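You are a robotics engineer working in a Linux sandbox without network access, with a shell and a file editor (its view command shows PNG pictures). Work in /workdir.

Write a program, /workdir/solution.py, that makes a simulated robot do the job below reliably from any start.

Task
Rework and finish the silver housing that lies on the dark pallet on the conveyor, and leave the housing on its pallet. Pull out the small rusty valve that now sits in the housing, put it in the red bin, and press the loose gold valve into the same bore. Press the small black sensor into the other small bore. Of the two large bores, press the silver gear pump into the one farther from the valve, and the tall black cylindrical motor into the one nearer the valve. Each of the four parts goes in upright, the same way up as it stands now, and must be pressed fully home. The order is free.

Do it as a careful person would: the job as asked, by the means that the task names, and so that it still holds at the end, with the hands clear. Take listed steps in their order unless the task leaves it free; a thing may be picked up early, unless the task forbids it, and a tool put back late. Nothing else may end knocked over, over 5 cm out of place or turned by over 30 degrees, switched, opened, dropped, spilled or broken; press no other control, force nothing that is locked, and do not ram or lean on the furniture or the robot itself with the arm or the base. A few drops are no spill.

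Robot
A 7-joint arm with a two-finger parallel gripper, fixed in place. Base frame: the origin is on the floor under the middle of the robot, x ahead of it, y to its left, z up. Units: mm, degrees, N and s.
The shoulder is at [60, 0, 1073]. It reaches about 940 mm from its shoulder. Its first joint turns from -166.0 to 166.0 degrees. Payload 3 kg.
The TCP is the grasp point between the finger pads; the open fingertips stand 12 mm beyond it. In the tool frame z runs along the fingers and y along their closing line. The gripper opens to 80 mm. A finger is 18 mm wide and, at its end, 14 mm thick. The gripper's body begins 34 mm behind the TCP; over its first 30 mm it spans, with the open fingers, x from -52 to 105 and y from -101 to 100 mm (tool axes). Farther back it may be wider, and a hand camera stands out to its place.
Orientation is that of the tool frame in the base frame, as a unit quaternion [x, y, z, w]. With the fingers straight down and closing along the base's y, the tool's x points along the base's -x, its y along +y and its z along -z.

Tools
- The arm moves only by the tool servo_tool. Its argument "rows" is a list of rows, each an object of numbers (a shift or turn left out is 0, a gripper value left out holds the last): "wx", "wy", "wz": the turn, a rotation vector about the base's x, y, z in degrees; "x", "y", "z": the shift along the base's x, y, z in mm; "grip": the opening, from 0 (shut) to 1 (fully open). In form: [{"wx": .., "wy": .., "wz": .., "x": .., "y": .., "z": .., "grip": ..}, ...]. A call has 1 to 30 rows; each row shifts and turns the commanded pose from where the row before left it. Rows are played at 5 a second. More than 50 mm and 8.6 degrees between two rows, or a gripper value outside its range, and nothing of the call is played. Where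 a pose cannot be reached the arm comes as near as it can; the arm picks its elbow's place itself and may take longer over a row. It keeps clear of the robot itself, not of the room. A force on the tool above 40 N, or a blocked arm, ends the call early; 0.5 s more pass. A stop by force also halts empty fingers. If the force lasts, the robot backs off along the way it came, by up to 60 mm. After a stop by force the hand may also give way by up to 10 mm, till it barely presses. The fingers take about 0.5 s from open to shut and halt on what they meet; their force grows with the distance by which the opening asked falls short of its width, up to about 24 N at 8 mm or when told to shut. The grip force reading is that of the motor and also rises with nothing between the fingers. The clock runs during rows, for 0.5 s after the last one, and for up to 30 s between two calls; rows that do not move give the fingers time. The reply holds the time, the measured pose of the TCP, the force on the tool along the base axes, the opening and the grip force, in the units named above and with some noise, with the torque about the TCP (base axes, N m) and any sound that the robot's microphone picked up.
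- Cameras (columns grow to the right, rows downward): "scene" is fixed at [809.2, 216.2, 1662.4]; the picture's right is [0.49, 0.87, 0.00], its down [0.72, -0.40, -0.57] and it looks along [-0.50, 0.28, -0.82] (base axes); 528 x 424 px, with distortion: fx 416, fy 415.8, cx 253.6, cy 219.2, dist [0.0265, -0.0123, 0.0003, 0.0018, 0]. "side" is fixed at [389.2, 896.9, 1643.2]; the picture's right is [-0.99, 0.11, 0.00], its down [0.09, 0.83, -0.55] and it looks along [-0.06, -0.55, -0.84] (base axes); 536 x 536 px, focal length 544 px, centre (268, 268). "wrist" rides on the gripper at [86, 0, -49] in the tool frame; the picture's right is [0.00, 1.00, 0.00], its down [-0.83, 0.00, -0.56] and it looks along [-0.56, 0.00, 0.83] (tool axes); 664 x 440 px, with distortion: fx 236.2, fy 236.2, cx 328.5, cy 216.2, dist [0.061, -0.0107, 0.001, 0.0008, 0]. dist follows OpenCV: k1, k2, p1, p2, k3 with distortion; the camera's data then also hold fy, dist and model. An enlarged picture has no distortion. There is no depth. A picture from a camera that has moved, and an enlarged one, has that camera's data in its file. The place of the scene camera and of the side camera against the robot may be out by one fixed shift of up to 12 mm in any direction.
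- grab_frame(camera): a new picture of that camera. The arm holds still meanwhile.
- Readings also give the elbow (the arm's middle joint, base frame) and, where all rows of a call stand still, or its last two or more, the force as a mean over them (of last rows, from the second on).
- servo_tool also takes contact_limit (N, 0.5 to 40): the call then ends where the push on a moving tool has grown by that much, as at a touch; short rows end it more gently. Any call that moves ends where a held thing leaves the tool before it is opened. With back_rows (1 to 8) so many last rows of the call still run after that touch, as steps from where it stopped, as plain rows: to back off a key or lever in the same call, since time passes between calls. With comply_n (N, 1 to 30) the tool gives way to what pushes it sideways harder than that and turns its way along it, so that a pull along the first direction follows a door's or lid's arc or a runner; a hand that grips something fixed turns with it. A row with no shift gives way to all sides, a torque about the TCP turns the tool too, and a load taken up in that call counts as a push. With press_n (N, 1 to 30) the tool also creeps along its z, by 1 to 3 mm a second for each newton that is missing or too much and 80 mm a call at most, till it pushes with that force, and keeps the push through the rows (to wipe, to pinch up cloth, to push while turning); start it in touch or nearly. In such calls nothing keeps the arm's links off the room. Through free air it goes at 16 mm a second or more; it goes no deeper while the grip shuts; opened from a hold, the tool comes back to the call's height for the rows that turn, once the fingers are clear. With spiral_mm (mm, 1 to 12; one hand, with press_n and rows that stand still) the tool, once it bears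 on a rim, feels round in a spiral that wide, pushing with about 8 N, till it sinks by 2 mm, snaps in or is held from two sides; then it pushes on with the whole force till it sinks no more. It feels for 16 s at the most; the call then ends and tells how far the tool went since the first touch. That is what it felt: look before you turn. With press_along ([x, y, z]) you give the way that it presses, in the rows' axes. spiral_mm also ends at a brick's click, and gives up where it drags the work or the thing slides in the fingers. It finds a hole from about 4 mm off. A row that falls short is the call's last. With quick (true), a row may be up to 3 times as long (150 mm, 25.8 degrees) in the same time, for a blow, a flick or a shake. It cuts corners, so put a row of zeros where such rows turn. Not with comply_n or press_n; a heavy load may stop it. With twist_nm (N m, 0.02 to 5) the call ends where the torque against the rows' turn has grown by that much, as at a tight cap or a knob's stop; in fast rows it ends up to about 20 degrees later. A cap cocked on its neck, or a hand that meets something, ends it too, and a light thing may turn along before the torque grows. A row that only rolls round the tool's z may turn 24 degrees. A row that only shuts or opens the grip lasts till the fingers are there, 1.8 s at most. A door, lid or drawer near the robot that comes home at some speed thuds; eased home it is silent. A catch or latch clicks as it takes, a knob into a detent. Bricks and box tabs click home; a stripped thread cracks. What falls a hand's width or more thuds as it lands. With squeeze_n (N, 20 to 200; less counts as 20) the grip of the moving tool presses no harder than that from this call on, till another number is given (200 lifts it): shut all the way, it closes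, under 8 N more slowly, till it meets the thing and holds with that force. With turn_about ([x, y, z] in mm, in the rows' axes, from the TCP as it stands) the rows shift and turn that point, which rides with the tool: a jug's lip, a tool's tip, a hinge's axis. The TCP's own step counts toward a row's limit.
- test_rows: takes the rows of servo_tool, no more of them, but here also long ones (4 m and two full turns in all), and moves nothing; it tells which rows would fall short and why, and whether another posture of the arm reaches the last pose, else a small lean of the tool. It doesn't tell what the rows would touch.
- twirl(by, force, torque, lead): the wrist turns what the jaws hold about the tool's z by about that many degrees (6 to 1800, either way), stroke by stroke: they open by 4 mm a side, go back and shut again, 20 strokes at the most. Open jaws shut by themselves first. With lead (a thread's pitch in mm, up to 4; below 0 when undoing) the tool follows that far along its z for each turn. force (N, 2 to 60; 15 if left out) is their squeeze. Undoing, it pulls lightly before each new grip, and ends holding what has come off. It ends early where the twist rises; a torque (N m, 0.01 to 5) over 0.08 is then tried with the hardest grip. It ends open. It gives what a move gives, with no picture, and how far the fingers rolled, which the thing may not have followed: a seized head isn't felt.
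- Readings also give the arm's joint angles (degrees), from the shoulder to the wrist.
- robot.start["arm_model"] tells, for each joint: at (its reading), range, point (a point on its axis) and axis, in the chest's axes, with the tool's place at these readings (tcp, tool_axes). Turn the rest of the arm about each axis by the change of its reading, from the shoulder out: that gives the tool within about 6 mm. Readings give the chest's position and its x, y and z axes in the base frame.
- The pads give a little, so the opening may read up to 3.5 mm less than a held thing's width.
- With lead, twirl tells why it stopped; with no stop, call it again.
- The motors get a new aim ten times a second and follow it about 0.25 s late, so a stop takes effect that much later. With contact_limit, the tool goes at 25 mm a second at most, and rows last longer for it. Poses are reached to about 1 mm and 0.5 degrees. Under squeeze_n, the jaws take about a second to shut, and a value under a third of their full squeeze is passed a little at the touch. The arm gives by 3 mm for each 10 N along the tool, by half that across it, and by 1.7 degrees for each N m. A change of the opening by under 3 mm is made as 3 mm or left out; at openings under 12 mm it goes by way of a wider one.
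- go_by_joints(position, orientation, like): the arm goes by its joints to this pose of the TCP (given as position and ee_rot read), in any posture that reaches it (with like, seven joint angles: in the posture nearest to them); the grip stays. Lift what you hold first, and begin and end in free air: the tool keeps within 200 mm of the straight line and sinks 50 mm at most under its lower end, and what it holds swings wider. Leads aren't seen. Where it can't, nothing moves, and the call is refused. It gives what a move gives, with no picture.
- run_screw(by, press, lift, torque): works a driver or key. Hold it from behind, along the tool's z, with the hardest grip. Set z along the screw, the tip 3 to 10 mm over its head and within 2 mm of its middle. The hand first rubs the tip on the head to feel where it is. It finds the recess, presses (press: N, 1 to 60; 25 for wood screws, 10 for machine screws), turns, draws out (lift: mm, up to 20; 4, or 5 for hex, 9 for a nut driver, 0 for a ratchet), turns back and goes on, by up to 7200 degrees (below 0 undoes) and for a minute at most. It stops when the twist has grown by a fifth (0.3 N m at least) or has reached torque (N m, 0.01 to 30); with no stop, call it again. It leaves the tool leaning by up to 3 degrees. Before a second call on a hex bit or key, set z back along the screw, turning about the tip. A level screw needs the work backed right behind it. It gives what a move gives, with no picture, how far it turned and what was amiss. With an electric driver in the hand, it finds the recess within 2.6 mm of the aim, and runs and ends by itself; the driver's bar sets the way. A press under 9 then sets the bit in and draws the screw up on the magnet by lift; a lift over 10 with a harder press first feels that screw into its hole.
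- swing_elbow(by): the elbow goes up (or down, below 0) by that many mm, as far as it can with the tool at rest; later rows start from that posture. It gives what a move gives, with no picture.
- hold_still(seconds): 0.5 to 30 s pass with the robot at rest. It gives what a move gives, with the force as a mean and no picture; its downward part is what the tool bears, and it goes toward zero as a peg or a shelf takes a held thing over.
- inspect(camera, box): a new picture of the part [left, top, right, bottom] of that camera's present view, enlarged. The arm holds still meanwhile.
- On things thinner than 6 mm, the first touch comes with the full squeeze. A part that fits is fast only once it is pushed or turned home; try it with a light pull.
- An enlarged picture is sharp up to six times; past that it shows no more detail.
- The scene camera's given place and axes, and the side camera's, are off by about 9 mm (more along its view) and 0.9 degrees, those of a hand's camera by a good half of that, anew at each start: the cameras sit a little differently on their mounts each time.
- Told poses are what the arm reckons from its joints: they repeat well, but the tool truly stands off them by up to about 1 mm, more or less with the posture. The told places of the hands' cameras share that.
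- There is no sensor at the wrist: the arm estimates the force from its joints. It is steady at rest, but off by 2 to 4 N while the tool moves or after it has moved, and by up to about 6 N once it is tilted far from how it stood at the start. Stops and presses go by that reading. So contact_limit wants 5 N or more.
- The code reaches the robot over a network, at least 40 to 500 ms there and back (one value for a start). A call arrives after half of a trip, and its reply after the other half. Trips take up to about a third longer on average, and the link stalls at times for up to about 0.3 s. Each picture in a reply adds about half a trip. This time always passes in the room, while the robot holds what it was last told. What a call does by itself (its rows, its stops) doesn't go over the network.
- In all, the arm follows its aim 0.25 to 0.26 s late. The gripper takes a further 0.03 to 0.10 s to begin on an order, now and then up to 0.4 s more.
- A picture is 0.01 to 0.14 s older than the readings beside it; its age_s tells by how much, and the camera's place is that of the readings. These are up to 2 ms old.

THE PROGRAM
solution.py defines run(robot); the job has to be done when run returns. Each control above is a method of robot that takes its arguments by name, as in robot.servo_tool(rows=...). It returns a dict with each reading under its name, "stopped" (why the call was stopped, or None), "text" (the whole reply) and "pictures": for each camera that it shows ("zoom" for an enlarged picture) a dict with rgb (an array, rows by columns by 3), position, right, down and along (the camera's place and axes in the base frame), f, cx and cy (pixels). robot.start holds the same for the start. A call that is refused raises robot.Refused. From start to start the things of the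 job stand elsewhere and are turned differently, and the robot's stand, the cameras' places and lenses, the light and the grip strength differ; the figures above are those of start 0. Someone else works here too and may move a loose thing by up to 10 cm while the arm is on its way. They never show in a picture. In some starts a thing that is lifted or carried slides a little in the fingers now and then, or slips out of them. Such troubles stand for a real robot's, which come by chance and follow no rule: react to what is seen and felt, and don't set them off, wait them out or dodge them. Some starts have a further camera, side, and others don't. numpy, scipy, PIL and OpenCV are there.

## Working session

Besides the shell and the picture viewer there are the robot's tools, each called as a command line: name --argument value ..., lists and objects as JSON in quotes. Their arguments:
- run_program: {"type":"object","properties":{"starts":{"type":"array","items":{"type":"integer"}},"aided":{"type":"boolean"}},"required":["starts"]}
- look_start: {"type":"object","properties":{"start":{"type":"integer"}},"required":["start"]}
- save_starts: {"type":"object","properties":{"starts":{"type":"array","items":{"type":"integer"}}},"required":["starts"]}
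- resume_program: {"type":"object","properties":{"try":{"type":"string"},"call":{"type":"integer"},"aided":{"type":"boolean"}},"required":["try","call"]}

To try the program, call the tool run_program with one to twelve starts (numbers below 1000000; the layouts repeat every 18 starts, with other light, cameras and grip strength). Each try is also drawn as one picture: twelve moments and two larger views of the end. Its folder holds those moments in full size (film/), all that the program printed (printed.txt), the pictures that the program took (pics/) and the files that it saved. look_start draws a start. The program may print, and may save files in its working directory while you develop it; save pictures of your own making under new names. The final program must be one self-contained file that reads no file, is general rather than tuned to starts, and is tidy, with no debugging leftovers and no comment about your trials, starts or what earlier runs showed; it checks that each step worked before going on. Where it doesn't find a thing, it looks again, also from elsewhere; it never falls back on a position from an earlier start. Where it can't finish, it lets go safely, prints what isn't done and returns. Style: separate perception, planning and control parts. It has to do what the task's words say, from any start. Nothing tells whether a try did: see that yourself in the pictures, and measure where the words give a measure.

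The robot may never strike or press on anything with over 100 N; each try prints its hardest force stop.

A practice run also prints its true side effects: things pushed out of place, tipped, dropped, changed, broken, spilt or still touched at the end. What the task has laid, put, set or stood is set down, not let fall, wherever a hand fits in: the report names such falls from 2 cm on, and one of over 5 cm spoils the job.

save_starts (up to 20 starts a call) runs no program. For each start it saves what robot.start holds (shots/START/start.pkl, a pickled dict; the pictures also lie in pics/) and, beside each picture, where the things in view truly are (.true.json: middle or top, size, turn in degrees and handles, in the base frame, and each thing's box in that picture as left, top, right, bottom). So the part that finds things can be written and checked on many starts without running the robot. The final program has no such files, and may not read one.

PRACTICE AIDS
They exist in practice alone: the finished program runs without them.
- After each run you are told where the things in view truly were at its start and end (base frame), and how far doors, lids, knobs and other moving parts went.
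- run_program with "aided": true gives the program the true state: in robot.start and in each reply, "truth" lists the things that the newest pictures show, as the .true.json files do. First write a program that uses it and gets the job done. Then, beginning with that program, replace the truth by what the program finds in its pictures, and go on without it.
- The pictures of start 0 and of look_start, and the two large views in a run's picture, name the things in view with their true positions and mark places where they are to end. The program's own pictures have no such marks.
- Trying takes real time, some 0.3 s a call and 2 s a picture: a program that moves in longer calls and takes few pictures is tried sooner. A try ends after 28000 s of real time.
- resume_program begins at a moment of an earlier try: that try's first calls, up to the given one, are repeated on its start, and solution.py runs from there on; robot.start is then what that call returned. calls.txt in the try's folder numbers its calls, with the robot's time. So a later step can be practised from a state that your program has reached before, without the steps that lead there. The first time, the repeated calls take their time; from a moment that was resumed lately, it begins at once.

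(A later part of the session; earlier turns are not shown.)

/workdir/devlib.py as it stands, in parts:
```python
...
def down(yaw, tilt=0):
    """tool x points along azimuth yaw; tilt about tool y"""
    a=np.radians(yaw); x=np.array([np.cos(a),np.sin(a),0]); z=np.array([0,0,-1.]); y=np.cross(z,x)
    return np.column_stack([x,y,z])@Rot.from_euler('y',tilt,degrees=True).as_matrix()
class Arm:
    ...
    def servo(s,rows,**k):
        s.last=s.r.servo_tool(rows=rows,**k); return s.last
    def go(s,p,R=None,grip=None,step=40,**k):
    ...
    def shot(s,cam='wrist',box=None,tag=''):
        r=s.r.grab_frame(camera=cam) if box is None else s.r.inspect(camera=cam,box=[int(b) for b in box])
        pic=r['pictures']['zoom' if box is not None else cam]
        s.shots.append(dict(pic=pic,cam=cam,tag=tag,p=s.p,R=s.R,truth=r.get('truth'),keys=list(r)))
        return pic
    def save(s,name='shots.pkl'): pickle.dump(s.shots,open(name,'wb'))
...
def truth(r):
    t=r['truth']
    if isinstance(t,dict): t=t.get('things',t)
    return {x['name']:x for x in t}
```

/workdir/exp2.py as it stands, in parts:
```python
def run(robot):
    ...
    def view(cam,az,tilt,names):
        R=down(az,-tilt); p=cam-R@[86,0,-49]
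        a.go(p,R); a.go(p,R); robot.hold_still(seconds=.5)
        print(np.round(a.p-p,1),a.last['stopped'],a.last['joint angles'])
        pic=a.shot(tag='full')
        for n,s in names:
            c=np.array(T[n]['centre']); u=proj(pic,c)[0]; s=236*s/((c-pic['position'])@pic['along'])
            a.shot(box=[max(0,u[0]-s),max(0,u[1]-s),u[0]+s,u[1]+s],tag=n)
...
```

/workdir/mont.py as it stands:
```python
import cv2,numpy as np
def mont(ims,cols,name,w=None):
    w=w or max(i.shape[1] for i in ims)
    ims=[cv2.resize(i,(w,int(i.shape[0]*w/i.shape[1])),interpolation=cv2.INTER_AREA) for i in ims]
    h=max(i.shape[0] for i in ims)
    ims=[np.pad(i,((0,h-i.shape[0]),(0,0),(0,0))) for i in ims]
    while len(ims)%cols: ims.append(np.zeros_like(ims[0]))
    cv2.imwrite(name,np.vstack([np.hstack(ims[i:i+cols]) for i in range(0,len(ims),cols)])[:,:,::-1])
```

View /workdir/view/a.png

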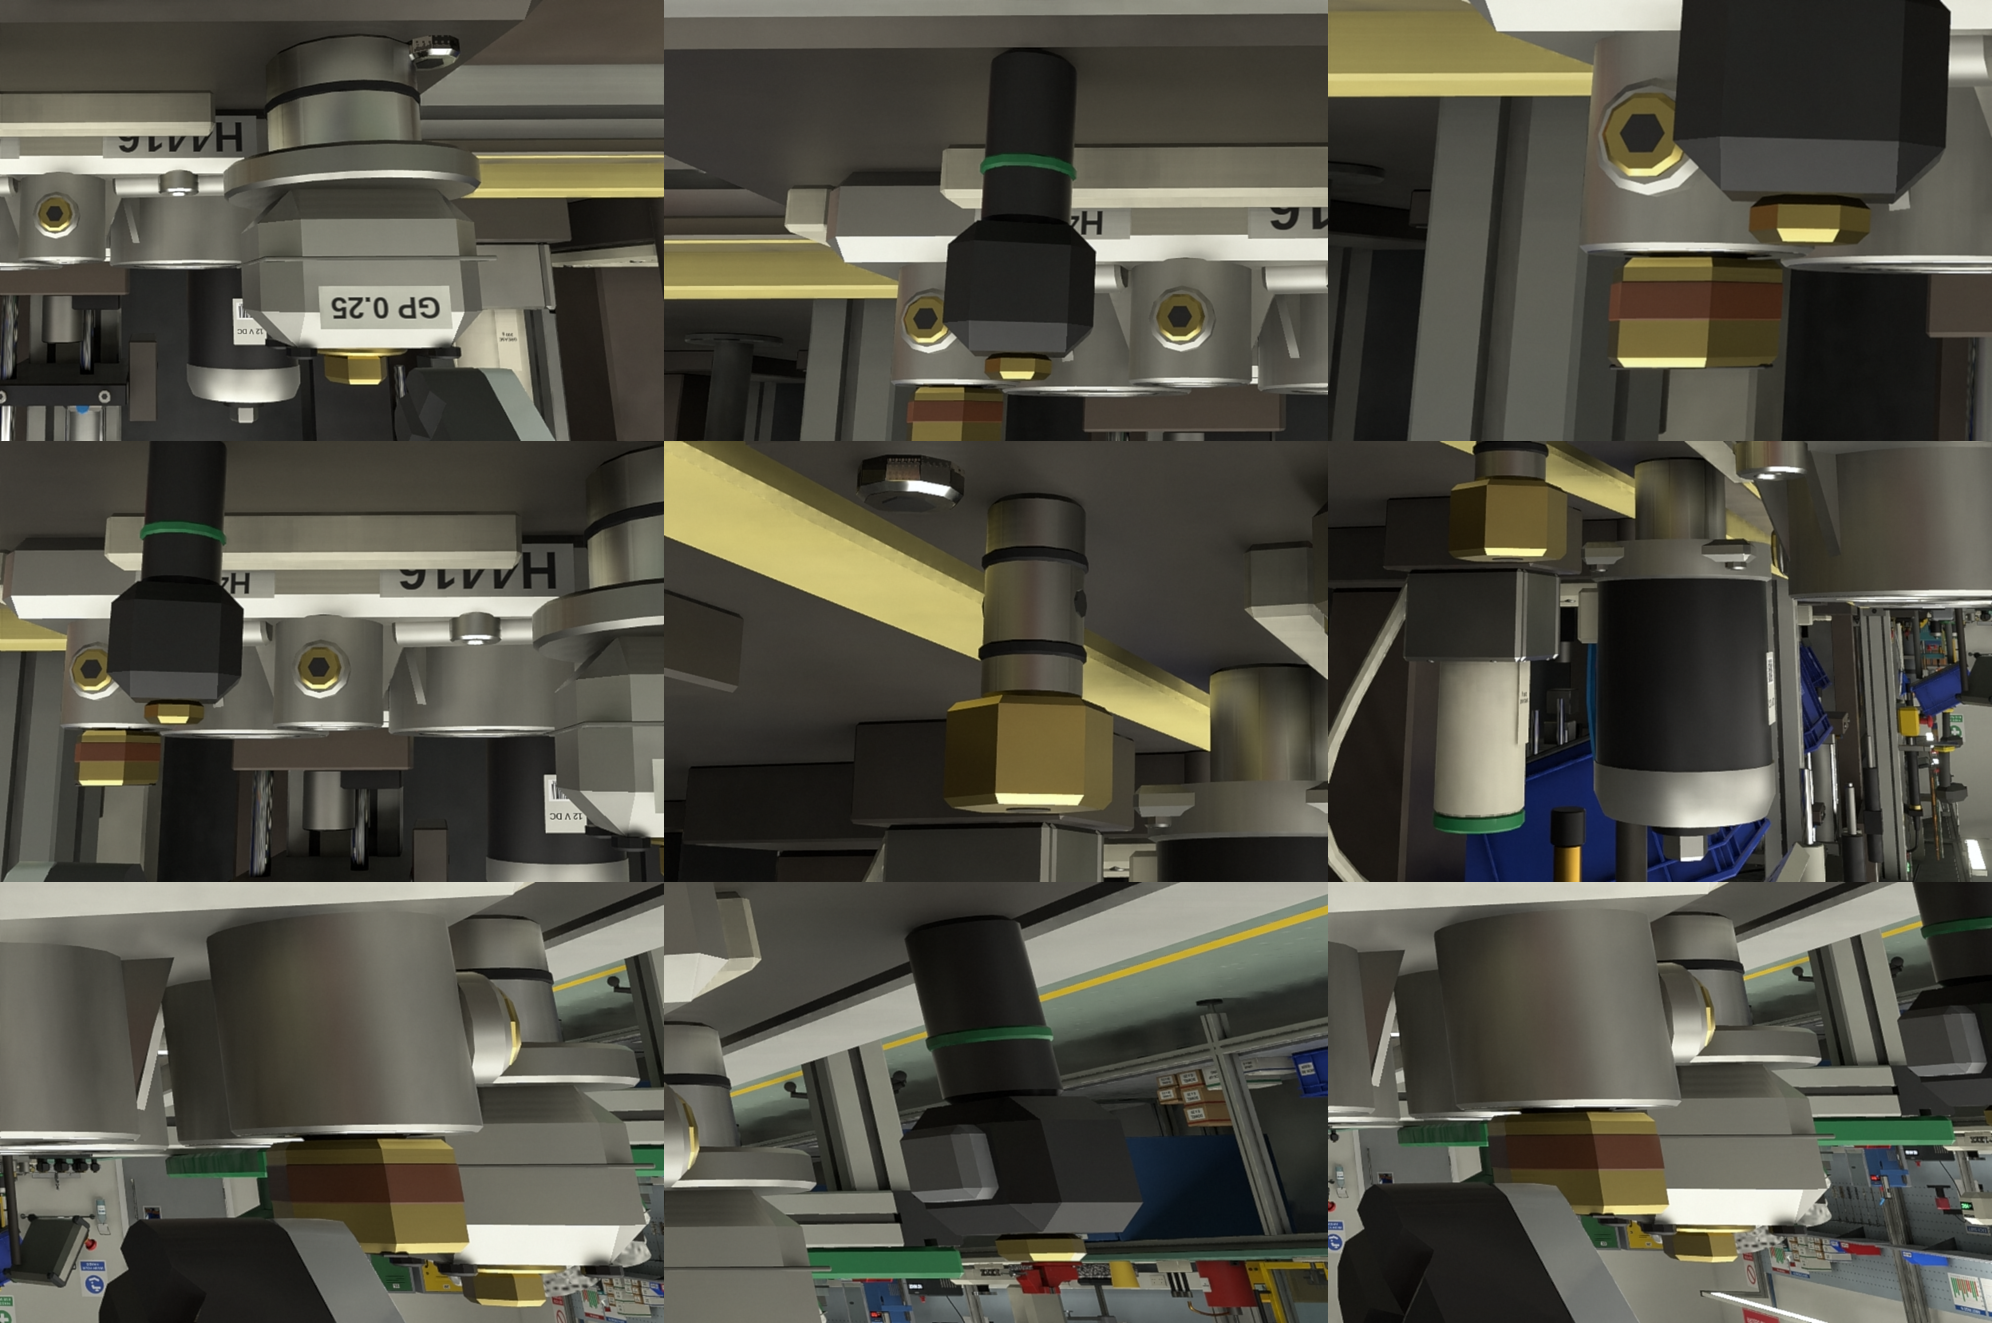

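```bash
cd /workdir; cat > dv.py <<'E'
import numpy as np, cv2, pickle
from scipy.spatial.transform import Rotation as Rot
from scipy.optimize import least_squares
from scipy.ndimage import map_coordinates
from mont import mont
class View:
    def __init__(s,pic,mount=np.zeros(6)):
        s.pic=pic; s.rgb=pic['rgb']; s.mount=mount
        s.R0=np.column_stack([pic['right'],pic['down'],pic['along']]); s.p0=np.array(pic['position'])
        s.img=cv2.GaussianBlur(s.rgb.astype(np.float32),(0,0),0.8)
    def pose(s,m=None):
        m=s.mount if m is None else m
        return s.p0+s.R0@m[:3], s.R0@Rot.from_rotvec(m[3:6],degrees=True).as_matrix()
    def proj(s,P,m=None):
        p,R=s.pose(m); d=(np.asarray(P,float)-p)@R; x=d[...,0]/d[...,2]; y=d[...,1]/d[...,2]; pic=s.pic
        if pic.get('dist') is not None:
            k1,k2,p1,p2,k3=pic['dist']; r2=x*x+y*y; k=1+k1*r2+k2*r2*r2
            x,y=x*k+2*p1*x*y+p2*(r2+2*x*x), y*k+p1*(r2+2*y*y)+2*p2*x*y
        return np.stack([pic['cx']+pic['f']*x,pic['cy']+pic.get('fy',pic['f'])*y],-1)
    def plane(s,o,u,v,nu,nv,res):
        a,b=np.meshgrid((np.arange(nu)-(nu-1)/2)*res,(np.arange(nv)-(nv-1)/2)*res)
        q=s.proj(np.array(o)+a[...,None]*u+b[...,None]*v).astype(np.float32)
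        return cv2.remap(s.rgb,q[...,0],q[...,1],cv2.INTER_CUBIC)
    def edges(s,P,T,rng):
        u=s.proj(P); t=s.proj(P+T*0.1)-u; sc=np.linalg.norm(t,axis=1)*10; t/=np.linalg.norm(t,axis=1)[:,None]; n=np.c_[-t[:,1],t[:,0]]
        px=s.pic['f']/np.mean((P-s.p0)@s.R0[:,2]); k=np.arange(-np.ceil(rng*px),np.ceil(rng*px)+.1,.5)
        q=(u[:,None]+k[None,:,None]*n[:,None]).astype(np.float32)
        pr=cv2.remap(s.img,q[...,0],q[...,1],cv2.INTER_LINEAR,borderMode=cv2.BORDER_REPLICATE)
        g=np.linalg.norm(np.gradient(pr,axis=1),axis=2)*2; i=g.argmax(1); ok=(g.max(1)>6)&(i>0)&(i<len(k)-1)&(u>3).all(1)&(u<np.array(s.rgb.shape[1::-1])-4).all(1)
        return u+k[i][:,None]*n,n,ok,px
def circle(c,r,n=60):
    a=np.arange(n)*2*np.pi/n
    return np.array(c)+r*np.c_[np.cos(a),np.sin(a),0*a],np.c_[-np.sin(a),np.cos(a),0*a]
def grid(im,res,step=5):
    im=im.copy(); h,w=im.shape[:2]; o=im.copy()
    for k in range(-40,41):
        c=(255,0,0) if k==0 else ((0,255,255) if k%2==0 else (0,120,255))
        x=int(round((w-1)/2+k*step/res)); y=int(round((h-1)/2+k*step/res))
        cv2.line(o,(x,0),(x,h),c,1); cv2.line(o,(0,y),(w,y),c,1)
    return cv2.addWeighted(im,.72,o,.28,0)
ex=np.array([1,-1,0])/2**.5; ey=np.array([1,1,0])/2**.5; ez=np.array([0,0,1.])
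E
python3 -c "
from dv import *
S=pickle.load(open('runs/003_start1/shots.pkl','rb'))
H=np.array([360.3,644,926])
ims=[View(s['pic']).plane(H,ex,-ey,640,440,.28) for s in S[:49] if s['tag'].startswith('valve-f')]
mont([grid(i,.28,10) for i in ims[:6]],3,'view/a.png')
"
```

```text
(no output)
```

View /workdir/view/a.png

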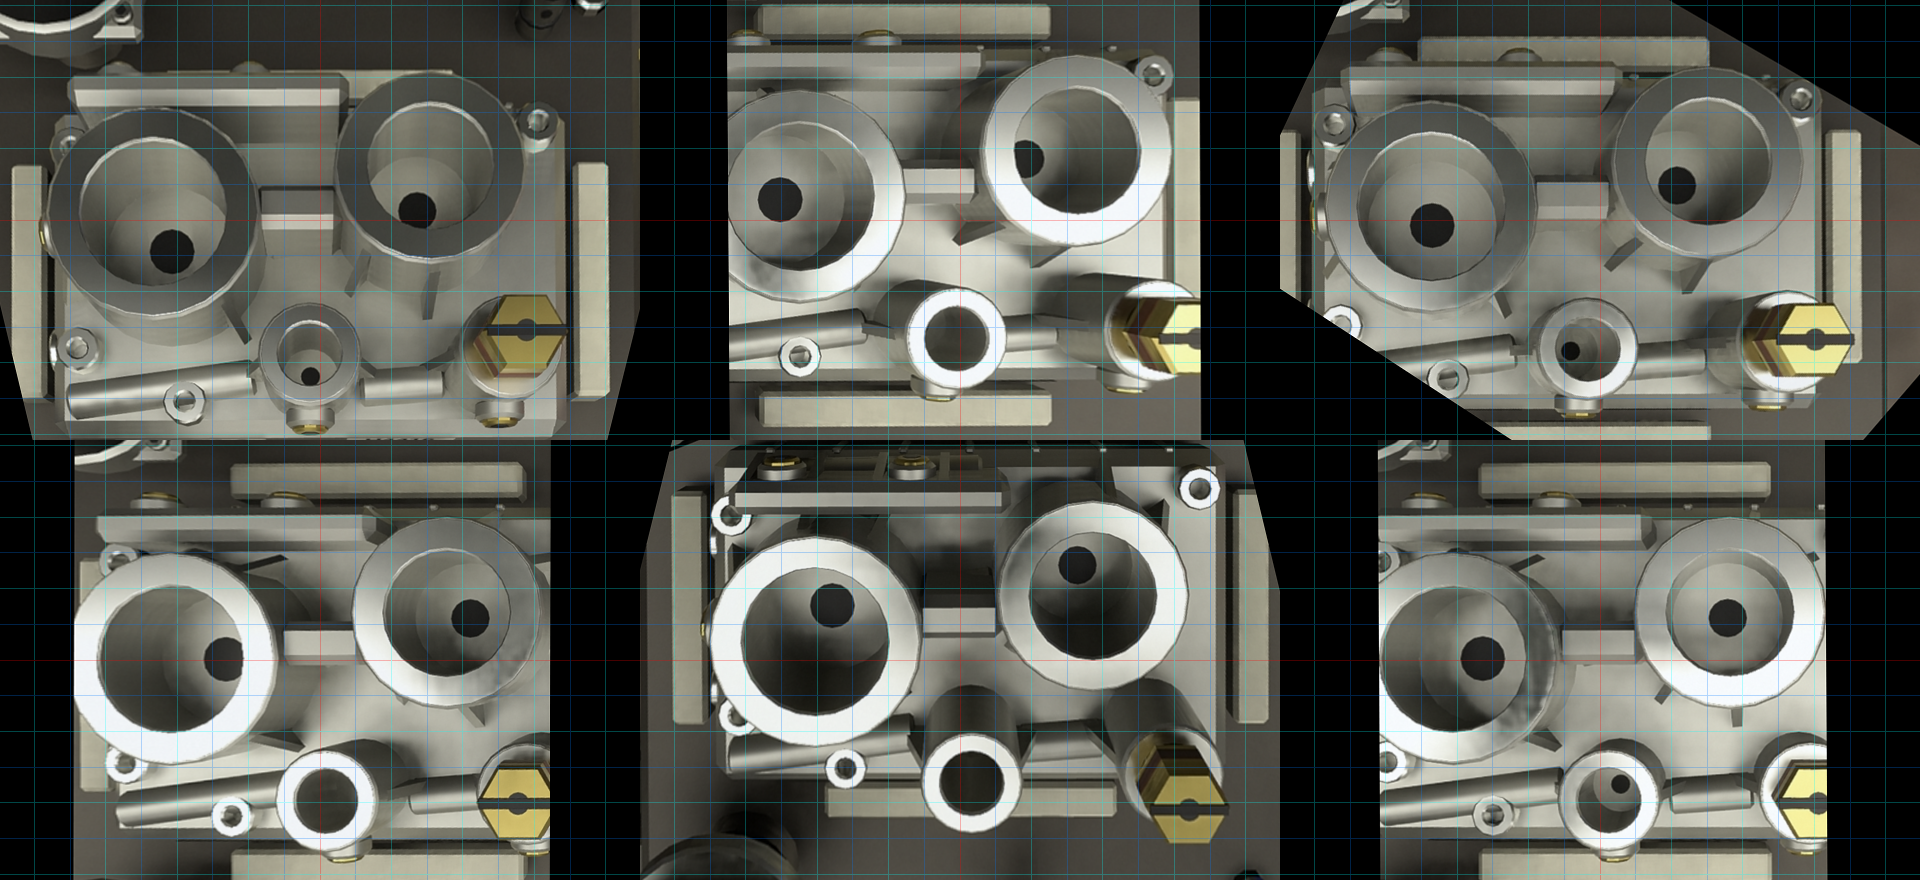

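```bash
cd /workdir; cat > cal.py <<'E'
from dv import *
B={'pump':(-45,5,21,30),'motor':(35,18,18,27),'sensor':(0,-36,9,14)}
def model(p,B=B):
    a=np.radians(p[3]); R=np.array([[np.cos(a),-np.sin(a),0],[np.sin(a),np.cos(a),0],[0,0,1]])
    Ps,Ts=zip(*[circle((x,y,0),r) for x,y,r1,r2 in B.values() for r in (r1,r2)])
    return np.vstack(Ps)@R.T+p[:3],np.vstack(Ts)@R.T
def coarse(v,p):
    P,T=model(p); im=v.plane(p[:3],np.array([1.,0,0]),np.array([0,1.,0]),500,500,.5).astype(np.float32)
    g=cv2.GaussianBlur(im.mean(2),(0,0),1); gx=cv2.Sobel(g,cv2.CV_32F,1,0); gy=cv2.Sobel(g,cv2.CV_32F,0,1); m=gx*gx+gy*gy+30**2
    c=(gx*gx-gy*gy)/m; s=2*gx*gy/m; sc=np.zeros((61,61))
    for q,t in zip(P,T):
        i,j=np.round((q[:2]-p[:2])/.5+249.5).astype(int); sc+=-(t[0]**2-t[1]**2)*c[j-30:j+31,i-30:i+31]-2*t[0]*t[1]*s[j-30:j+31,i-30:i+31]
    j,i=np.unravel_index(sc.argmax(),sc.shape); return p+[(i-30)*.5,(j-30)*.5,0,0]
def calib(V,p0,fixz=True):
    obs=[]
    for v in V:
        P,T=model(coarse(v,p0)); obs.append(v.edges(P,T,1.5))
    x=np.r_[p0,np.zeros(6)]
    def res(x):
        P,T=model(x[:4]); r=[(((v.proj(P,x[4:])-q)*n).sum(1)/px)[ok] for v,(q,n,ok,px) in zip(V,obs)]
        return np.concatenate(r+[[(x[2]-926)*(10 if fixz else 0)]])
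    for rng in [1.2,.8,.8]:
        o=least_squares(res,x,loss='soft_l1',f_scale=.15); x=o.x
        for v in V: v.mount=x[4:]
        P,T=model(x[:4]); obs=[v.edges(P,T,rng) for v in V]
    return x,np.median(abs(o.fun)),obs
if __name__=='__main__':
    np.set_printoptions(precision=2,suppress=True)
    S=pickle.load(open('runs/003_start1/shots.pkl','rb'))
    V=[View(s['pic']) for s in S[:49] if s['tag'].startswith('valve-f')]
    for sub in [[0,1,3,4],[0,1,3],[0,4],[0,1,2,3,4,5,6]]:
      for fz in [False,True]:
        for v in V: v.mount=np.zeros(6)
        x,e,obs=calib([V[i] for i in sub],np.array([360,644,926,-45.]),fz); print(sub,x,e)
    for v,(q,n,ok,px) in zip(V,obs):
        o=least_squares(lambda d:(((v.proj(model(x[:4]+np.r_[d,0,0])[0])-q)*n).sum(1)/px)[ok],[0,0],loss='soft_l1',f_scale=.1); print(o.x,np.median(abs(o.fun)))
    def r2(g):
        P,T=model(x[:4],dict(enumerate(g.reshape(3,4)))); return np.concatenate([(((v.proj(P)-q)*n).sum(1)/px)[ok] for v,(q,n,ok,px) in zip(V,obs)])
    print(least_squares(r2,np.array(list(B.values()),float).ravel(),loss='soft_l1',f_scale=.1).x.reshape(3,4))
    np.save('view/cal1.npy',x)
E
python3 cal.py
```

```text
[0, 1, 3, 4] [359.39 643.22 926.22 -65.93  30.38   4.04  -1.99  -0.61 -12.02  17.45] 0.27556344356041634
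[0, 1, 3, 4] [359.38 643.22 926.   -66.61  31.43   4.22  -1.59  -0.61 -12.41  18.02] 0.2803129879028718
[0, 1, 3] [ 360.36  643.26  609.07  -30.38  -25.97 -176.74  258.99   -0.75    7.98
  -11.91] 0.3294343722912694
[0, 1, 3] [359.27 643.15 926.   -72.82  40.84   5.26   0.53  -1.11 -15.9   23.11] 0.29174696230737546
[0, 4] [  359.69   646.58 -5038.44   -89.18    63.28 -3338.91  4938.85    -0.4
   -25.75    36.37] 0.09394917211980859
[0, 4] [359.81 643.41 926.   -46.72   2.     0.56  -4.9   -0.36  -1.58   1.47] 0.19039436347496422
[0, 1, 2, 3, 4, 5, 6] [359.7  643.07 927.01 -45.23  -2.02   0.23  -5.31  -0.6   -0.35   0.37] 0.27693027766316014
[0, 1, 2, 3, 4, 5, 6] [359.71 643.05 926.5  -45.22  -1.95   0.87  -4.89  -0.38  -0.37   0.36] 0.2762167557274534
[0.09 0.31] 0.2755029670339338
[-0.06 -0.11] 0.24595093637618703
[0.08 0.05] 0.30322445191851355
[-0.1  -0.15] 0.23118834108146205
[-0.05  0.18] 0.22591897357907334
[ 0.01 -0.01] 0.2659876236119116
[ 0.17 -0.17] 0.25605556107568633
[[-44.88   5.07  21.23  29.89]
 [ 34.89  17.96  18.3   26.97]
 [ -0.02 -35.93   9.3   14.09]]
```

```bash
cd /workdir; python3 -c "
from dv import *
S=pickle.load(open('runs/003_start1/shots.pkl','rb'))
x=np.load('view/cal1.npy'); m=x[4:]; H=np.r_[x[:2],0]
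W=lambda a,b,z:H+a*ex+b*ey+z*ez
ims=[]
for i,c,res in [(51,W(-80,-95,916),.18),(52,W(18,-114,906),.12),(58,W(80,95,896),.1),(59,W(-80,97,936),.25)]:
    v=View(S[i]['pic'],m); d=c-v.pose()[0]; d[2]=0; d/=np.linalg.norm(d); u=np.cross(d,ez)
    print(v.pose()[0][2],np.linalg.norm((c-v.pose()[0])[:2]))
    ims.append(grid(v.plane(c,u,-ez,440,600,res),res,5))
mont(ims,4,'view/a.png')
ims=[]
for t,c,res in [('gear',W(-80,-95,953),.16),('clutch',W(18,-114,926),.08),('non',W(80,95,918.5),.08),('pump m',W(-80,97,994),.16)]:
    vs=[View(s['pic'],m) for s in S[:49] if s['tag'].startswith(t)]
    vs.sort(key=lambda v:np.linalg.norm((v.p0-c)[:2]))
    for v in vs[:1]: print(t,(v.pose()[0]-c)@np.c_[ex,ey,ez])
    ims+=[grid(v.plane(c,ex,-ey,440,440,res),res,5) for v in vs[:2]]
mont(ims[::2]+ims[1::2],4,'view/b.png')
"
```

```text
937.3847502095232 167.21552037896106
937.3847502095232 148.39413154813823
932.5755649789257 198.12296922600018
932.6760536724222 352.0222743915477
gear [ 37.09217709  55.0873957  183.66336312]
clutch [-17.15465756  22.68630465 208.72718657]
non [-82.12247559  -2.85033242 215.93038175]
pump m [ 77.87744848  -4.85040836 140.43038175]
```

View /workdir/view/a.png

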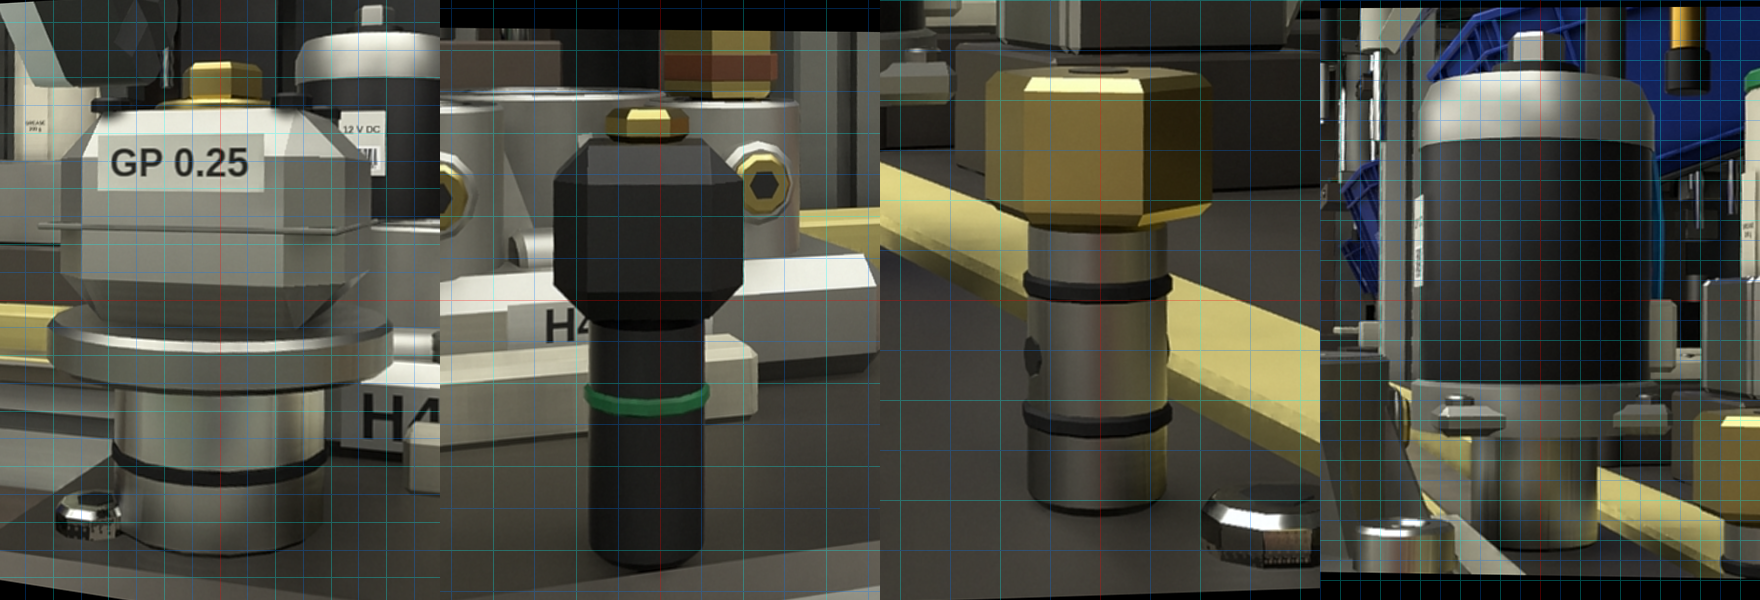

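View /workdir/view/b.png

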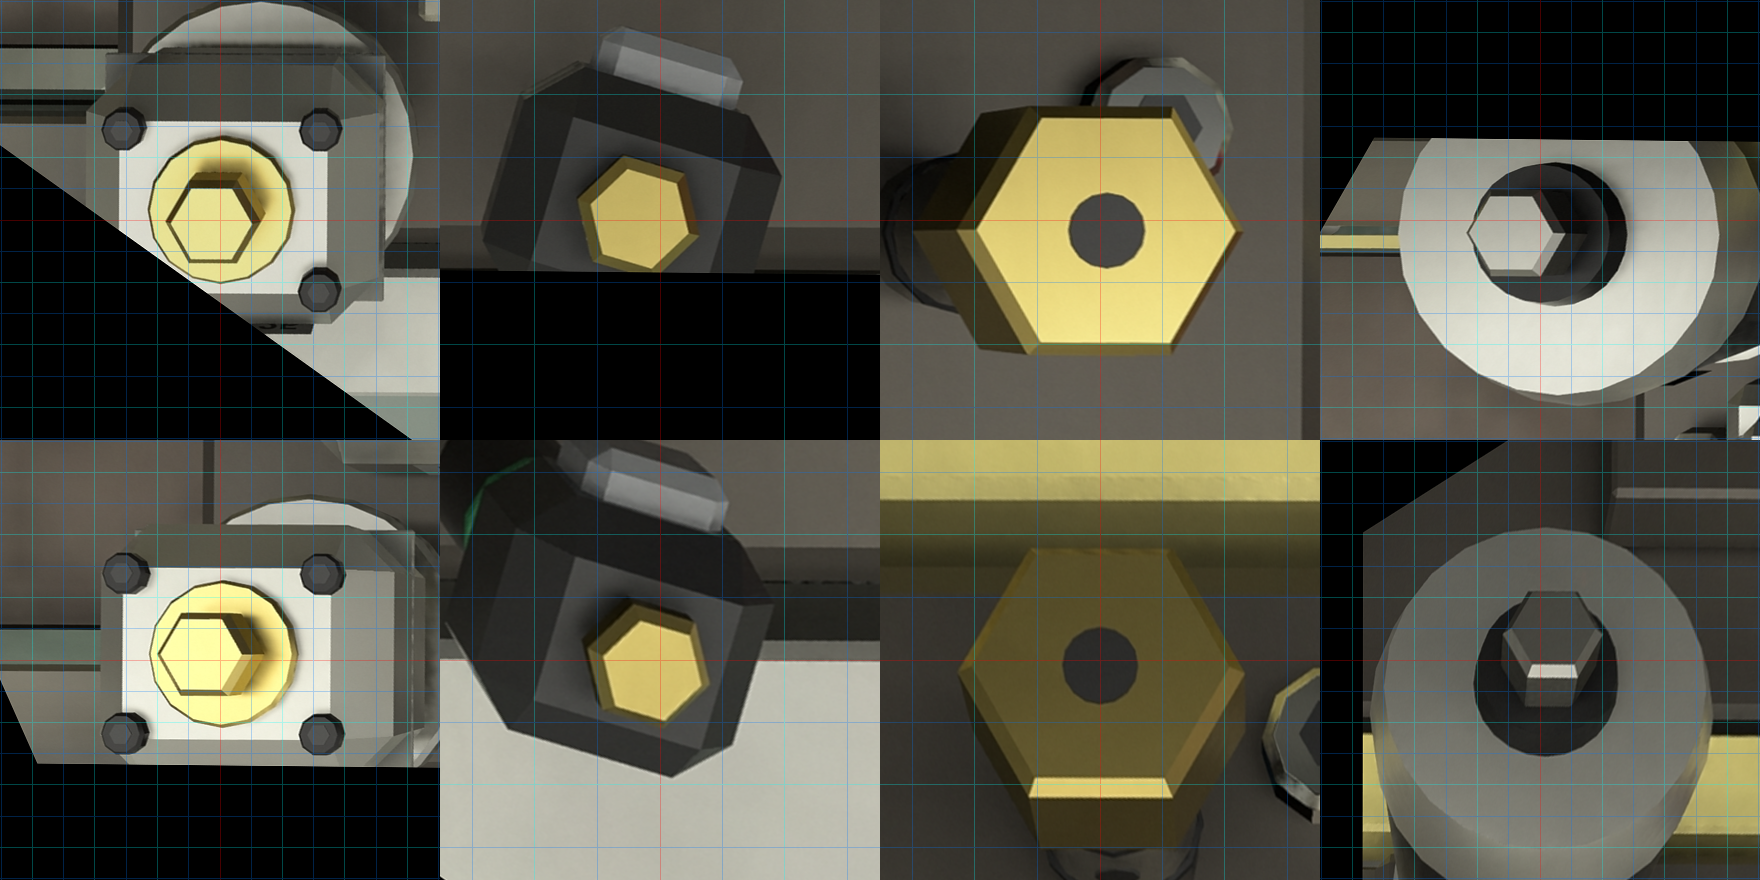

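```bash
cd /workdir; cat > exp3.py <<'E'
def run(robot):
    a=Arm(robot)
    T=truth(robot.start)
    H=np.array(T['valve-fitted housing']['centre']); H[2]=0
    ex=np.array([1,-1,0])/2**.5; ey=np.array([1,1,0])/2**.5
    W=lambda x,y,z: H+x*ex+y*ey+[0,0,z]
    def log(t=''):
        r=a.last; print(t,r['time_s'],np.round((a.p-H)@np.c_[ex,ey,[0,0,1]],1),r['wrist_force'],r['ft_torque'],r['width'],r['grasp_force'],r['stopped'],[l for l in r['text'].split('\n') if l.split(':')[0] not in ('time_s','position','ee_rot','wrist_force','ft_torque','width','grasp_force','joint angles','elbow','chest position','chest axes',"joints allow a turn about the tool's z of")])
    def zoom(): a.shot(box=[330-110,300-90,330+110,300+60])
    a.go(W(0,-50,1120),down(255),grip=.5)
    a.go(W(58,-34,990),down(255)); log(); zoom()
    a.go(W(58,-34,940),down(255),step=15); log(); a.go(W(58,-34,940),down(255)); log(); zoom()
    a.servo([{'grip':0}]); log('grip'); zoom()
    for i in range(10):
        a.servo([{'z':2},{'z':2}]); log('pull')
    a.go(W(58,-34,1000)); log(); zoom(); a.shot()
    b=np.array(T['red reject bin']['centre'])
    a.go([b[0],b[1],1000],down(315)); log()
    a.go([b[0],b[1],900]); log(); a.shot()
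    a.go([b[0],b[1],855],contact_limit=8); log(); a.shot()
    a.servo([{'grip':.5}]); log()
    a.go([b[0],b[1],1050]); log(); a.shot()
    a.go(W(80,95,1050),down(315)); log()
    a.go(W(80,95,960),down(315)); log(); a.go(W(80,95,918),down(315),step=15); log(); zoom()
    a.servo([{'grip':0}]); log('grip'); zoom()
    a.go(W(80,95,1000)); log(); zoom()
    a.go(W(58,-34,1000),down(315)); a.go(W(58,-34,973),down(315)); log(); zoom()
    for i in range(20):
        a.servo([{'z':-1},{'z':-1}]); log('push')
        if a.last['stopped']: break
    zoom()
    a.servo([{'grip':.5}]); log(); zoom()
    a.go(W(58,-34,1000)); log(); a.shot()
    a.save()
E
cat devlib.py exp3.py > solution.py
```

```text
(no output)
```

run_program --starts '[0]' --aided true

```text
start 0: the program ran to its end; ended at 64 s after 65 calls; force stops 0; side effects: none; picture: runs/004_start0/film.png
truly, at the start (base frame, mm): rusty valve with a torn seal middle [378.0, 508.0, 919.0], turned -45.0 degrees; red reject bin middle [580.0, 379.0, 849.0], turned -148.0 degrees; non-return valve middle [484.0, 583.0, 897.0], turned -45.0 degrees; valve bore of housing four four one six top [378.0, 508.0, 898.0], turned -45.0 degrees; clutch sensor middle [418.0, 641.0, 902.0], turned 67.0 degrees; sensor bore of housing four four one six top [335.0, 547.0, 898.0], turned -45.0 degrees; gear pump middle [237.0, 562.0, 917.0], turned -45.0 degrees; pump bore of housing four four one six top [332.0, 608.0, 898.0], turned -45.0 degrees; pump motor middle [373.0, 698.0, 939.0], turned -45.0 degrees; motor bore of housing four four one six top [398.0, 561.0, 898.0], turned -45.0 degrees; valve-fitted housing middle [361.0, 573.0, 901.0], turned -45.0 degrees; workpiece pallet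 middle [361.0, 573.0, 874.0], turned -45.0 degrees
truly, at the end (base frame, mm): rusty valve with a torn seal middle [580.0, 379.0, 835.0], turned 15.0 degrees; red reject bin middle [580.0, 379.0, 849.0], turned -148.0 degrees; non-return valve middle [378.0, 509.0, 919.0], turned -45.0 degrees; valve bore of housing four four one six top [378.0, 508.0, 898.0], turned -45.0 degrees; clutch sensor middle [418.0, 641.0, 902.0], turned 67.0 degrees; sensor bore of housing four four one six top [335.0, 547.0, 898.0], turned -45.0 degrees; gear pump middle [237.0, 562.0, 917.0], turned -45.0 degrees; pump bore of housing four four one six top [332.0, 608.0, 898.0], turned -45.0 degrees; pump motor middle [373.0, 698.0, 939.0], turned -45.0 degrees; motor bore of housing four four one six top [398.0, 561.0, 898.0], turned -45.0 degrees; valve-fitted housing middle [361.0, 573.0, 901.0], turned -45.0 degrees; workpiece pallet middle [361.0, 573.0, 874.0], turned -45.0 degrees
truly, parts that move: hanging air screwdriver four slides from 0 (shut) to 200 (open) mm: -0 at the start, -0 to -0 on the way, -0 at the end
rce: [-0.82, -0.44, 2.06]']
 29.2 [ 291.3   17.7 1047.9] [1.0, -1.1, 1.0] [0.13, 0.11, 0.01] 39.6 0.0 None []
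 31.3 [  81.6   94.6 1049.9] [0.5, -1.3, 1.7] [0.17, 0.11, 0.05] 39.6 0.1 None []
 32.5 [ 78.3  95.  959.3] [-0.9, -0.6, 2.2] [0.14, -0.05, 0.12] 39.6 0.1 None []
 33.7 [ 80.8  95.5 918.7] [1.0, 0.2, 2.1] [-0.06, 0.21, 0.17] 39.6 0.0 None []
grip 35.0 [ 80.6  95.5 918.6] [1.9, -0.2, 2.3] [-0.03, 0.17, 0.2] 19.6 23.6 None ['mean force: [1.62, -0.15, 2.38]']
 36.4 [  80.9   94.5 1000.1] [0.2, 0.3, 1.7] [-0.04, 0.08, 0.07] 19.6 24.0 None []
 39.1 [ 58.1 -32.9 973.8] [1.3, -0.4, 1.5] [0.18, 0.15, 0.12] 19.6 23.8 None []
push 40.3 [ 57.8 -33.2 970.5] [0.7, 0.2, 0.6] [0.04, 0.14, 0.16] 19.6 24.3 None []
push 41.3 [ 57.8 -33.5 969.4] [1.4, 0.1, 1.4] [0.02, 0.22, 0.24] 19.6 23.7 None []
push 42.4 [ 58.1 -34.3 966.9] [0.9, -0.6, 1.5] [0.12, 0.17, 0.24] 19.6 23.3 None []
push 43.4 [ 58.3 -34.1 965.5] [1.2, 0.1, 2.6] [0.09, 0.13, 0.24] 19.6 23.7 None []
push 44.5 [ 58.3 -34.1 963.5] [1.4, 0.2, 1.5] [0.1, 0.23, 0.21] 19.6 24.0 None []
push 45.5 [ 58.3 -34.1 960.4] [0.3, 0.1, 2.1] [0.04, 0.12, 0.22] 19.6 24.0 None []
push 46.5 [ 58.1 -33.9 959. ] [0.2, -0.5, 1.9] [0.08, 0.14, 0.23] 19.6 23.7 None []
push 47.7 [ 58.1 -34.  957.4] [-0.3, 0.2, 2.1] [0.04, 0.07, 0.17] 19.6 23.7 None []
push 48.7 [ 58.3 -33.8 954.7] [-0.1, -1.0, 1.3] [0.18, 0.04, 0.15] 19.6 24.0 None []
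push 49.8 [ 58.1 -33.9 953.4] [0.4, -1.5, 1.3] [0.25, 0.07, 0.11] 19.6 24.4 None []
push 50.8 [ 58.  -33.7 950.6] [0.9, -0.9, 1.3] [0.19, 0.07, 0.1] 19.6 24.1 None []
push 51.9 [ 58.  -33.5 949.4] [0.8, -1.3, 1.8] [0.28, 0.14, 0.17] 19.6 23.9 None []
push 52.9 [ 57.9 -33.7 946.8] [-0.1, -1.4, 1.3] [0.17, 0.12, 0.2] 19.6 24.1 None []
push 54.0 [ 58.1 -33.4 945.4] [0.0, -1.6, 1.3] [0.18, 0.06, 0.2] 19.6 24.1 None []
push 55.1 [ 58.  -33.5 942.8] [0.6, 0.1, 1.4] [0.06, 0.14, 0.17] 19.6 24.2 None []
push 56.1 [ 57.8 -33.4 941.6] [0.8, 0.2, 1.7] [0.04, 0.17, 0.13] 19.6 23.7 None []
push 57.2 [ 57.9 -33.4 940.7] [0.3, 0.6, 3.9] [-0.01, 0.12, 0.16] 19.6 23.9 None []
push 58.2 [ 57.8 -33.4 940.7] [-0.5, -1.0, 8.6] [-0.01, 0.17, 0.18] 19.6 24.2 None []
push 59.2 [ 57.8 -33.2 940.7] [-1.0, -2.0, 12.3] [-0.02, 0.21, 0.19] 19.6 23.5 None []
push 60.3 [ 57.8 -33.1 940.7] [-1.4, -2.5, 16.1] [-0.04, 0.24, 0.16] 19.6 24.4 None []
 62.0 [ 57.8 -32.8 940.5] [0.4, 0.4, 2.0] [0.01, 0.12, 0.09] 39.6 0.1 None ['mean force: [0.52, 0.24, 2.4]']
 63.3 [ 58.5 -34.5 993. ] [0.8, -0.1, 0.9] [0.04, 0.07, -0.02] 39.6 0.1 None []
```

```bash
cd /workdir; head -22 runs/004_start0/printed.txt | cut -c1-220; python3 -c "
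import pickle;from mont import *
S=pickle.load(open('runs/004_start0/shots.pkl','rb'))
print(len(S))
mont([S[i]['pic']['rgb'] for i in [0,1,2,3,5,6,7,8,10,11,12,13]],4,'view/a.png',480)
"
```

```text
 4.0 [ 58.2 -33.4 989.7] [0.1, -0.9, 2.7] [0.1, 0.05, 0.19] 40.0 0.0 None []
 5.7 [ 58.1 -34.1 940. ] [-0.2, -0.1, 2.2] [0.12, -0.12, 0.11] 40.0 0.1 None []
 6.5 [ 58.1 -34.2 940.3] [-0.1, -0.2, 2.0] [0.14, -0.11, 0.1] 40.0 0.1 None []
grip 7.8 [ 58.3 -34.1 940.3] [-0.1, 0.2, 1.5] [0.05, -0.13, 0.09] 19.6 24.1 None ['mean force: [-0.19, 0.04, 1.72]']
pull 9.0 [ 58.3 -34.4 943.3] [0.4, -0.8, 1.1] [0.17, 0.06, 0.0] 19.6 23.9 None []
pull 10.0 [ 58.  -34.4 947.9] [0.5, -0.9, 0.4] [0.17, 0.1, -0.11] 19.6 24.4 None []
pull 11.1 [ 57.9 -34.4 951.4] [0.8, -0.5, 0.2] [0.09, 0.06, -0.04] 19.6 24.0 None []
pull 12.1 [ 58.  -34.5 955.8] [0.5, -0.9, -0.1] [0.12, 0.07, -0.07] 19.6 24.3 None []
pull 13.2 [ 58.1 -34.4 960. ] [0.4, 0.0, 0.6] [0.03, 0.08, -0.02] 19.6 24.0 None []
pull 14.2 [ 57.9 -34.7 964.2] [0.1, -0.2, 0.8] [0.08, 0.06, -0.02] 19.6 24.5 None []
pull 15.3 [ 58.1 -33.9 967.7] [0.3, -0.1, 0.7] [0.05, 0.22, -0.04] 19.6 24.3 None []
pull 16.3 [ 57.8 -34.2 972.4] [0.4, 0.1, 1.0] [0.0, 0.14, -0.1] 19.6 24.1 None []
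pull 17.4 [ 58.1 -34.2 976. ] [0.3, 0.2, 0.8] [0.01, 0.08, -0.08] 19.6 23.9 None []
pull 18.4 [ 58.1 -33.9 979.5] [0.7, -0.5, 0.3] [0.01, 0.12, -0.02] 19.6 24.4 None []
 19.3 [  58.1  -34.3 1000.2] [0.0, -0.5, 1.0] [0.11, 0.11, 0.01] 19.6 24.0 None []
 21.9 [ 292.2   17.7 1000. ] [0.1, 0.3, 1.4] [0.03, 0.01, 0.16] 19.6 23.7 None []
 23.2 [292.   17.5 901.4] [-0.4, 0.5, 1.2] [0.0, 0.07, 0.03] 19.6 24.1 None []
 25.9 [292.2  17.6 856.2] [-2.0, -1.0, 6.2] [0.04, 0.03, 0.23] 19.6 24.1 None []
 27.6 [292.3  17.7 856.1] [-0.9, -0.5, 1.9] [0.1, -0.03, 0.23] 39.6 0.1 None ['mean force: [-0.82, -0.44, 2.06]']
 29.2 [ 291.3   17.7 1047.9] [1.0, -1.1, 1.0] [0.13, 0.11, 0.01] 39.6 0.0 None []
 31.3 [  81.6   94.6 1049.9] [0.5, -1.3, 1.7] [0.17, 0.11, 0.05] 39.6 0.1 None []
 32.5 [ 78.3  95.  959.3] [-0.9, -0.6, 2.2] [0.14, -0.05, 0.12] 39.6 0.1 None []
15
```

View /workdir/view/a.png

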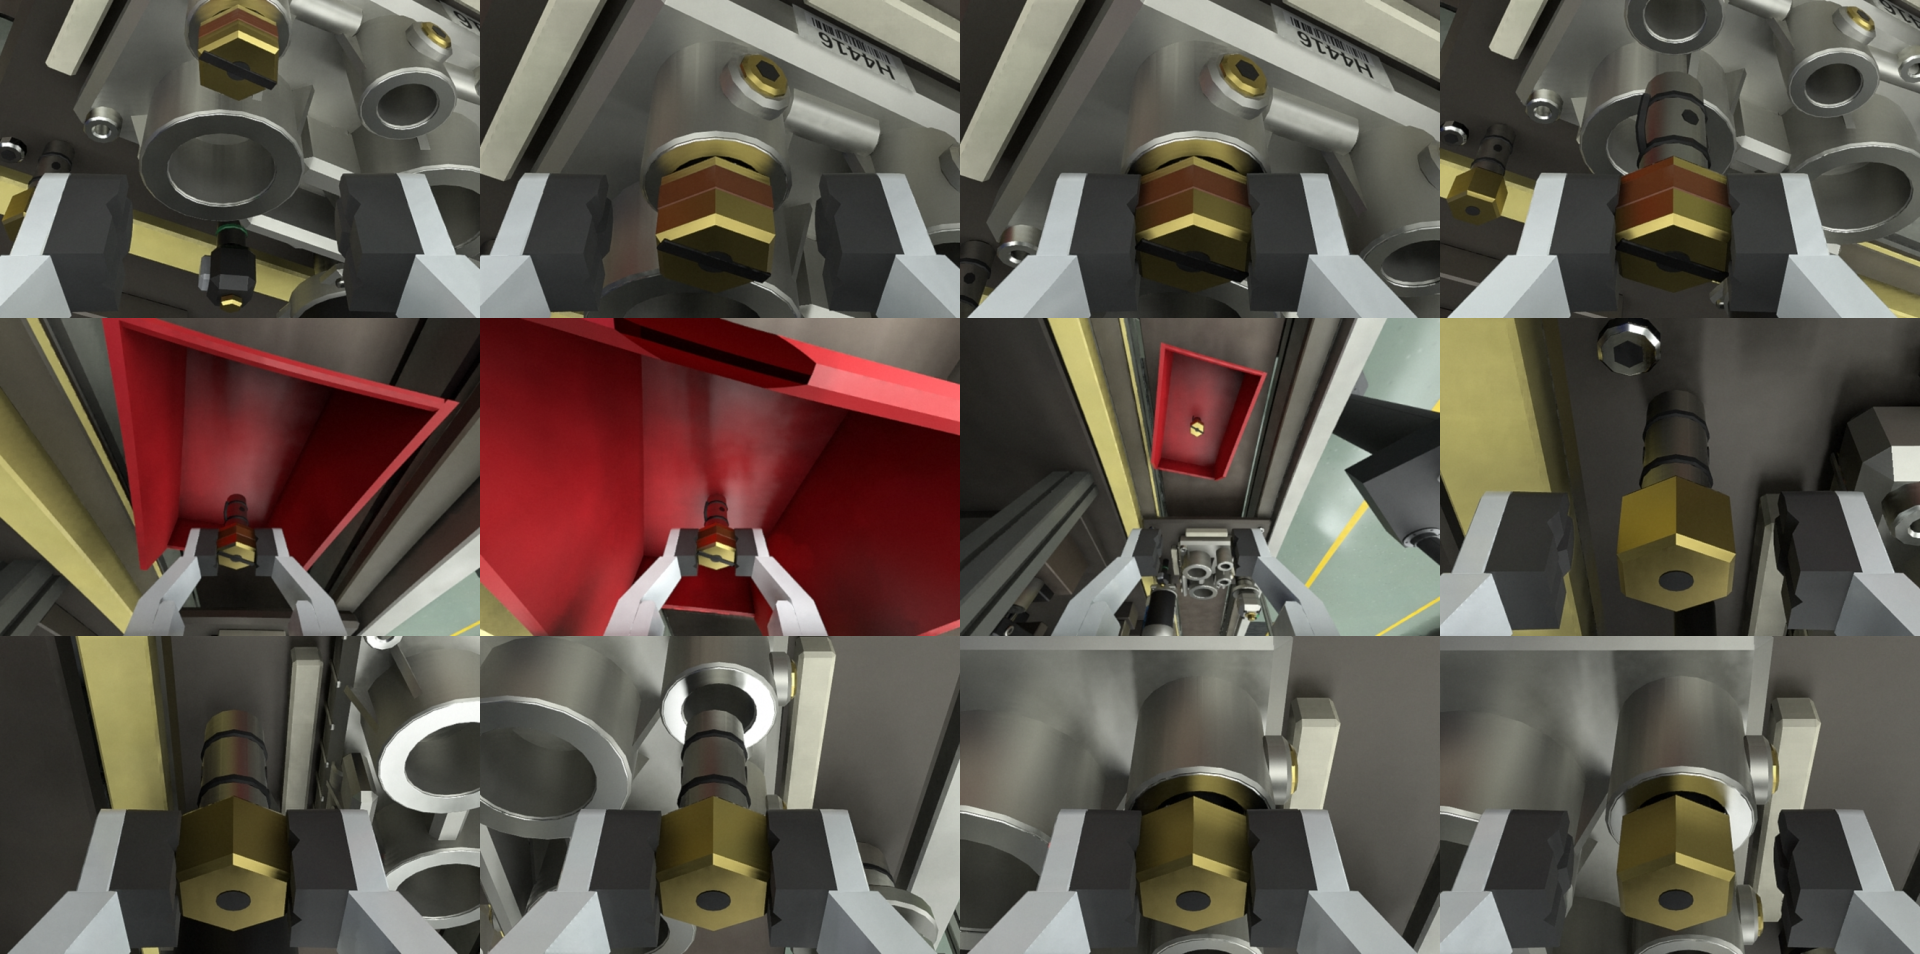

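```bash
cd /workdir; cat > exp4.py <<'E'
def run(robot):
    a=Arm(robot)
    c=robot.start['pictures']['side']
    P=np.array([330,560,1120.])
    a.go(P,down(180))
    al=(P+[0,-60,40]-c['position']); al/=np.linalg.norm(al); ri=c['right']-al*(al@c['right']); ri/=np.linalg.norm(ri); dn=np.cross(al,ri)
    for R,g in [(np.c_[ri,-al,dn],1),(np.c_[-al,-ri,dn],1),(np.c_[-al,-ri,dn],.25)]:
        a.go(P,R,grip=g); a.go(P,R); print(a.p-P,Rot.from_matrix(R@a.R.T).as_rotvec(degrees=True),a.last['joint angles'])
        u=proj(c,P-R[:,2]*80)[0]
        a.shot('side',box=[u[0]-120,u[1]-120,u[0]+120,u[1]+120])
    a.save()
E
cat devlib.py exp4.py > solution.py
```

```text
(no output)
```

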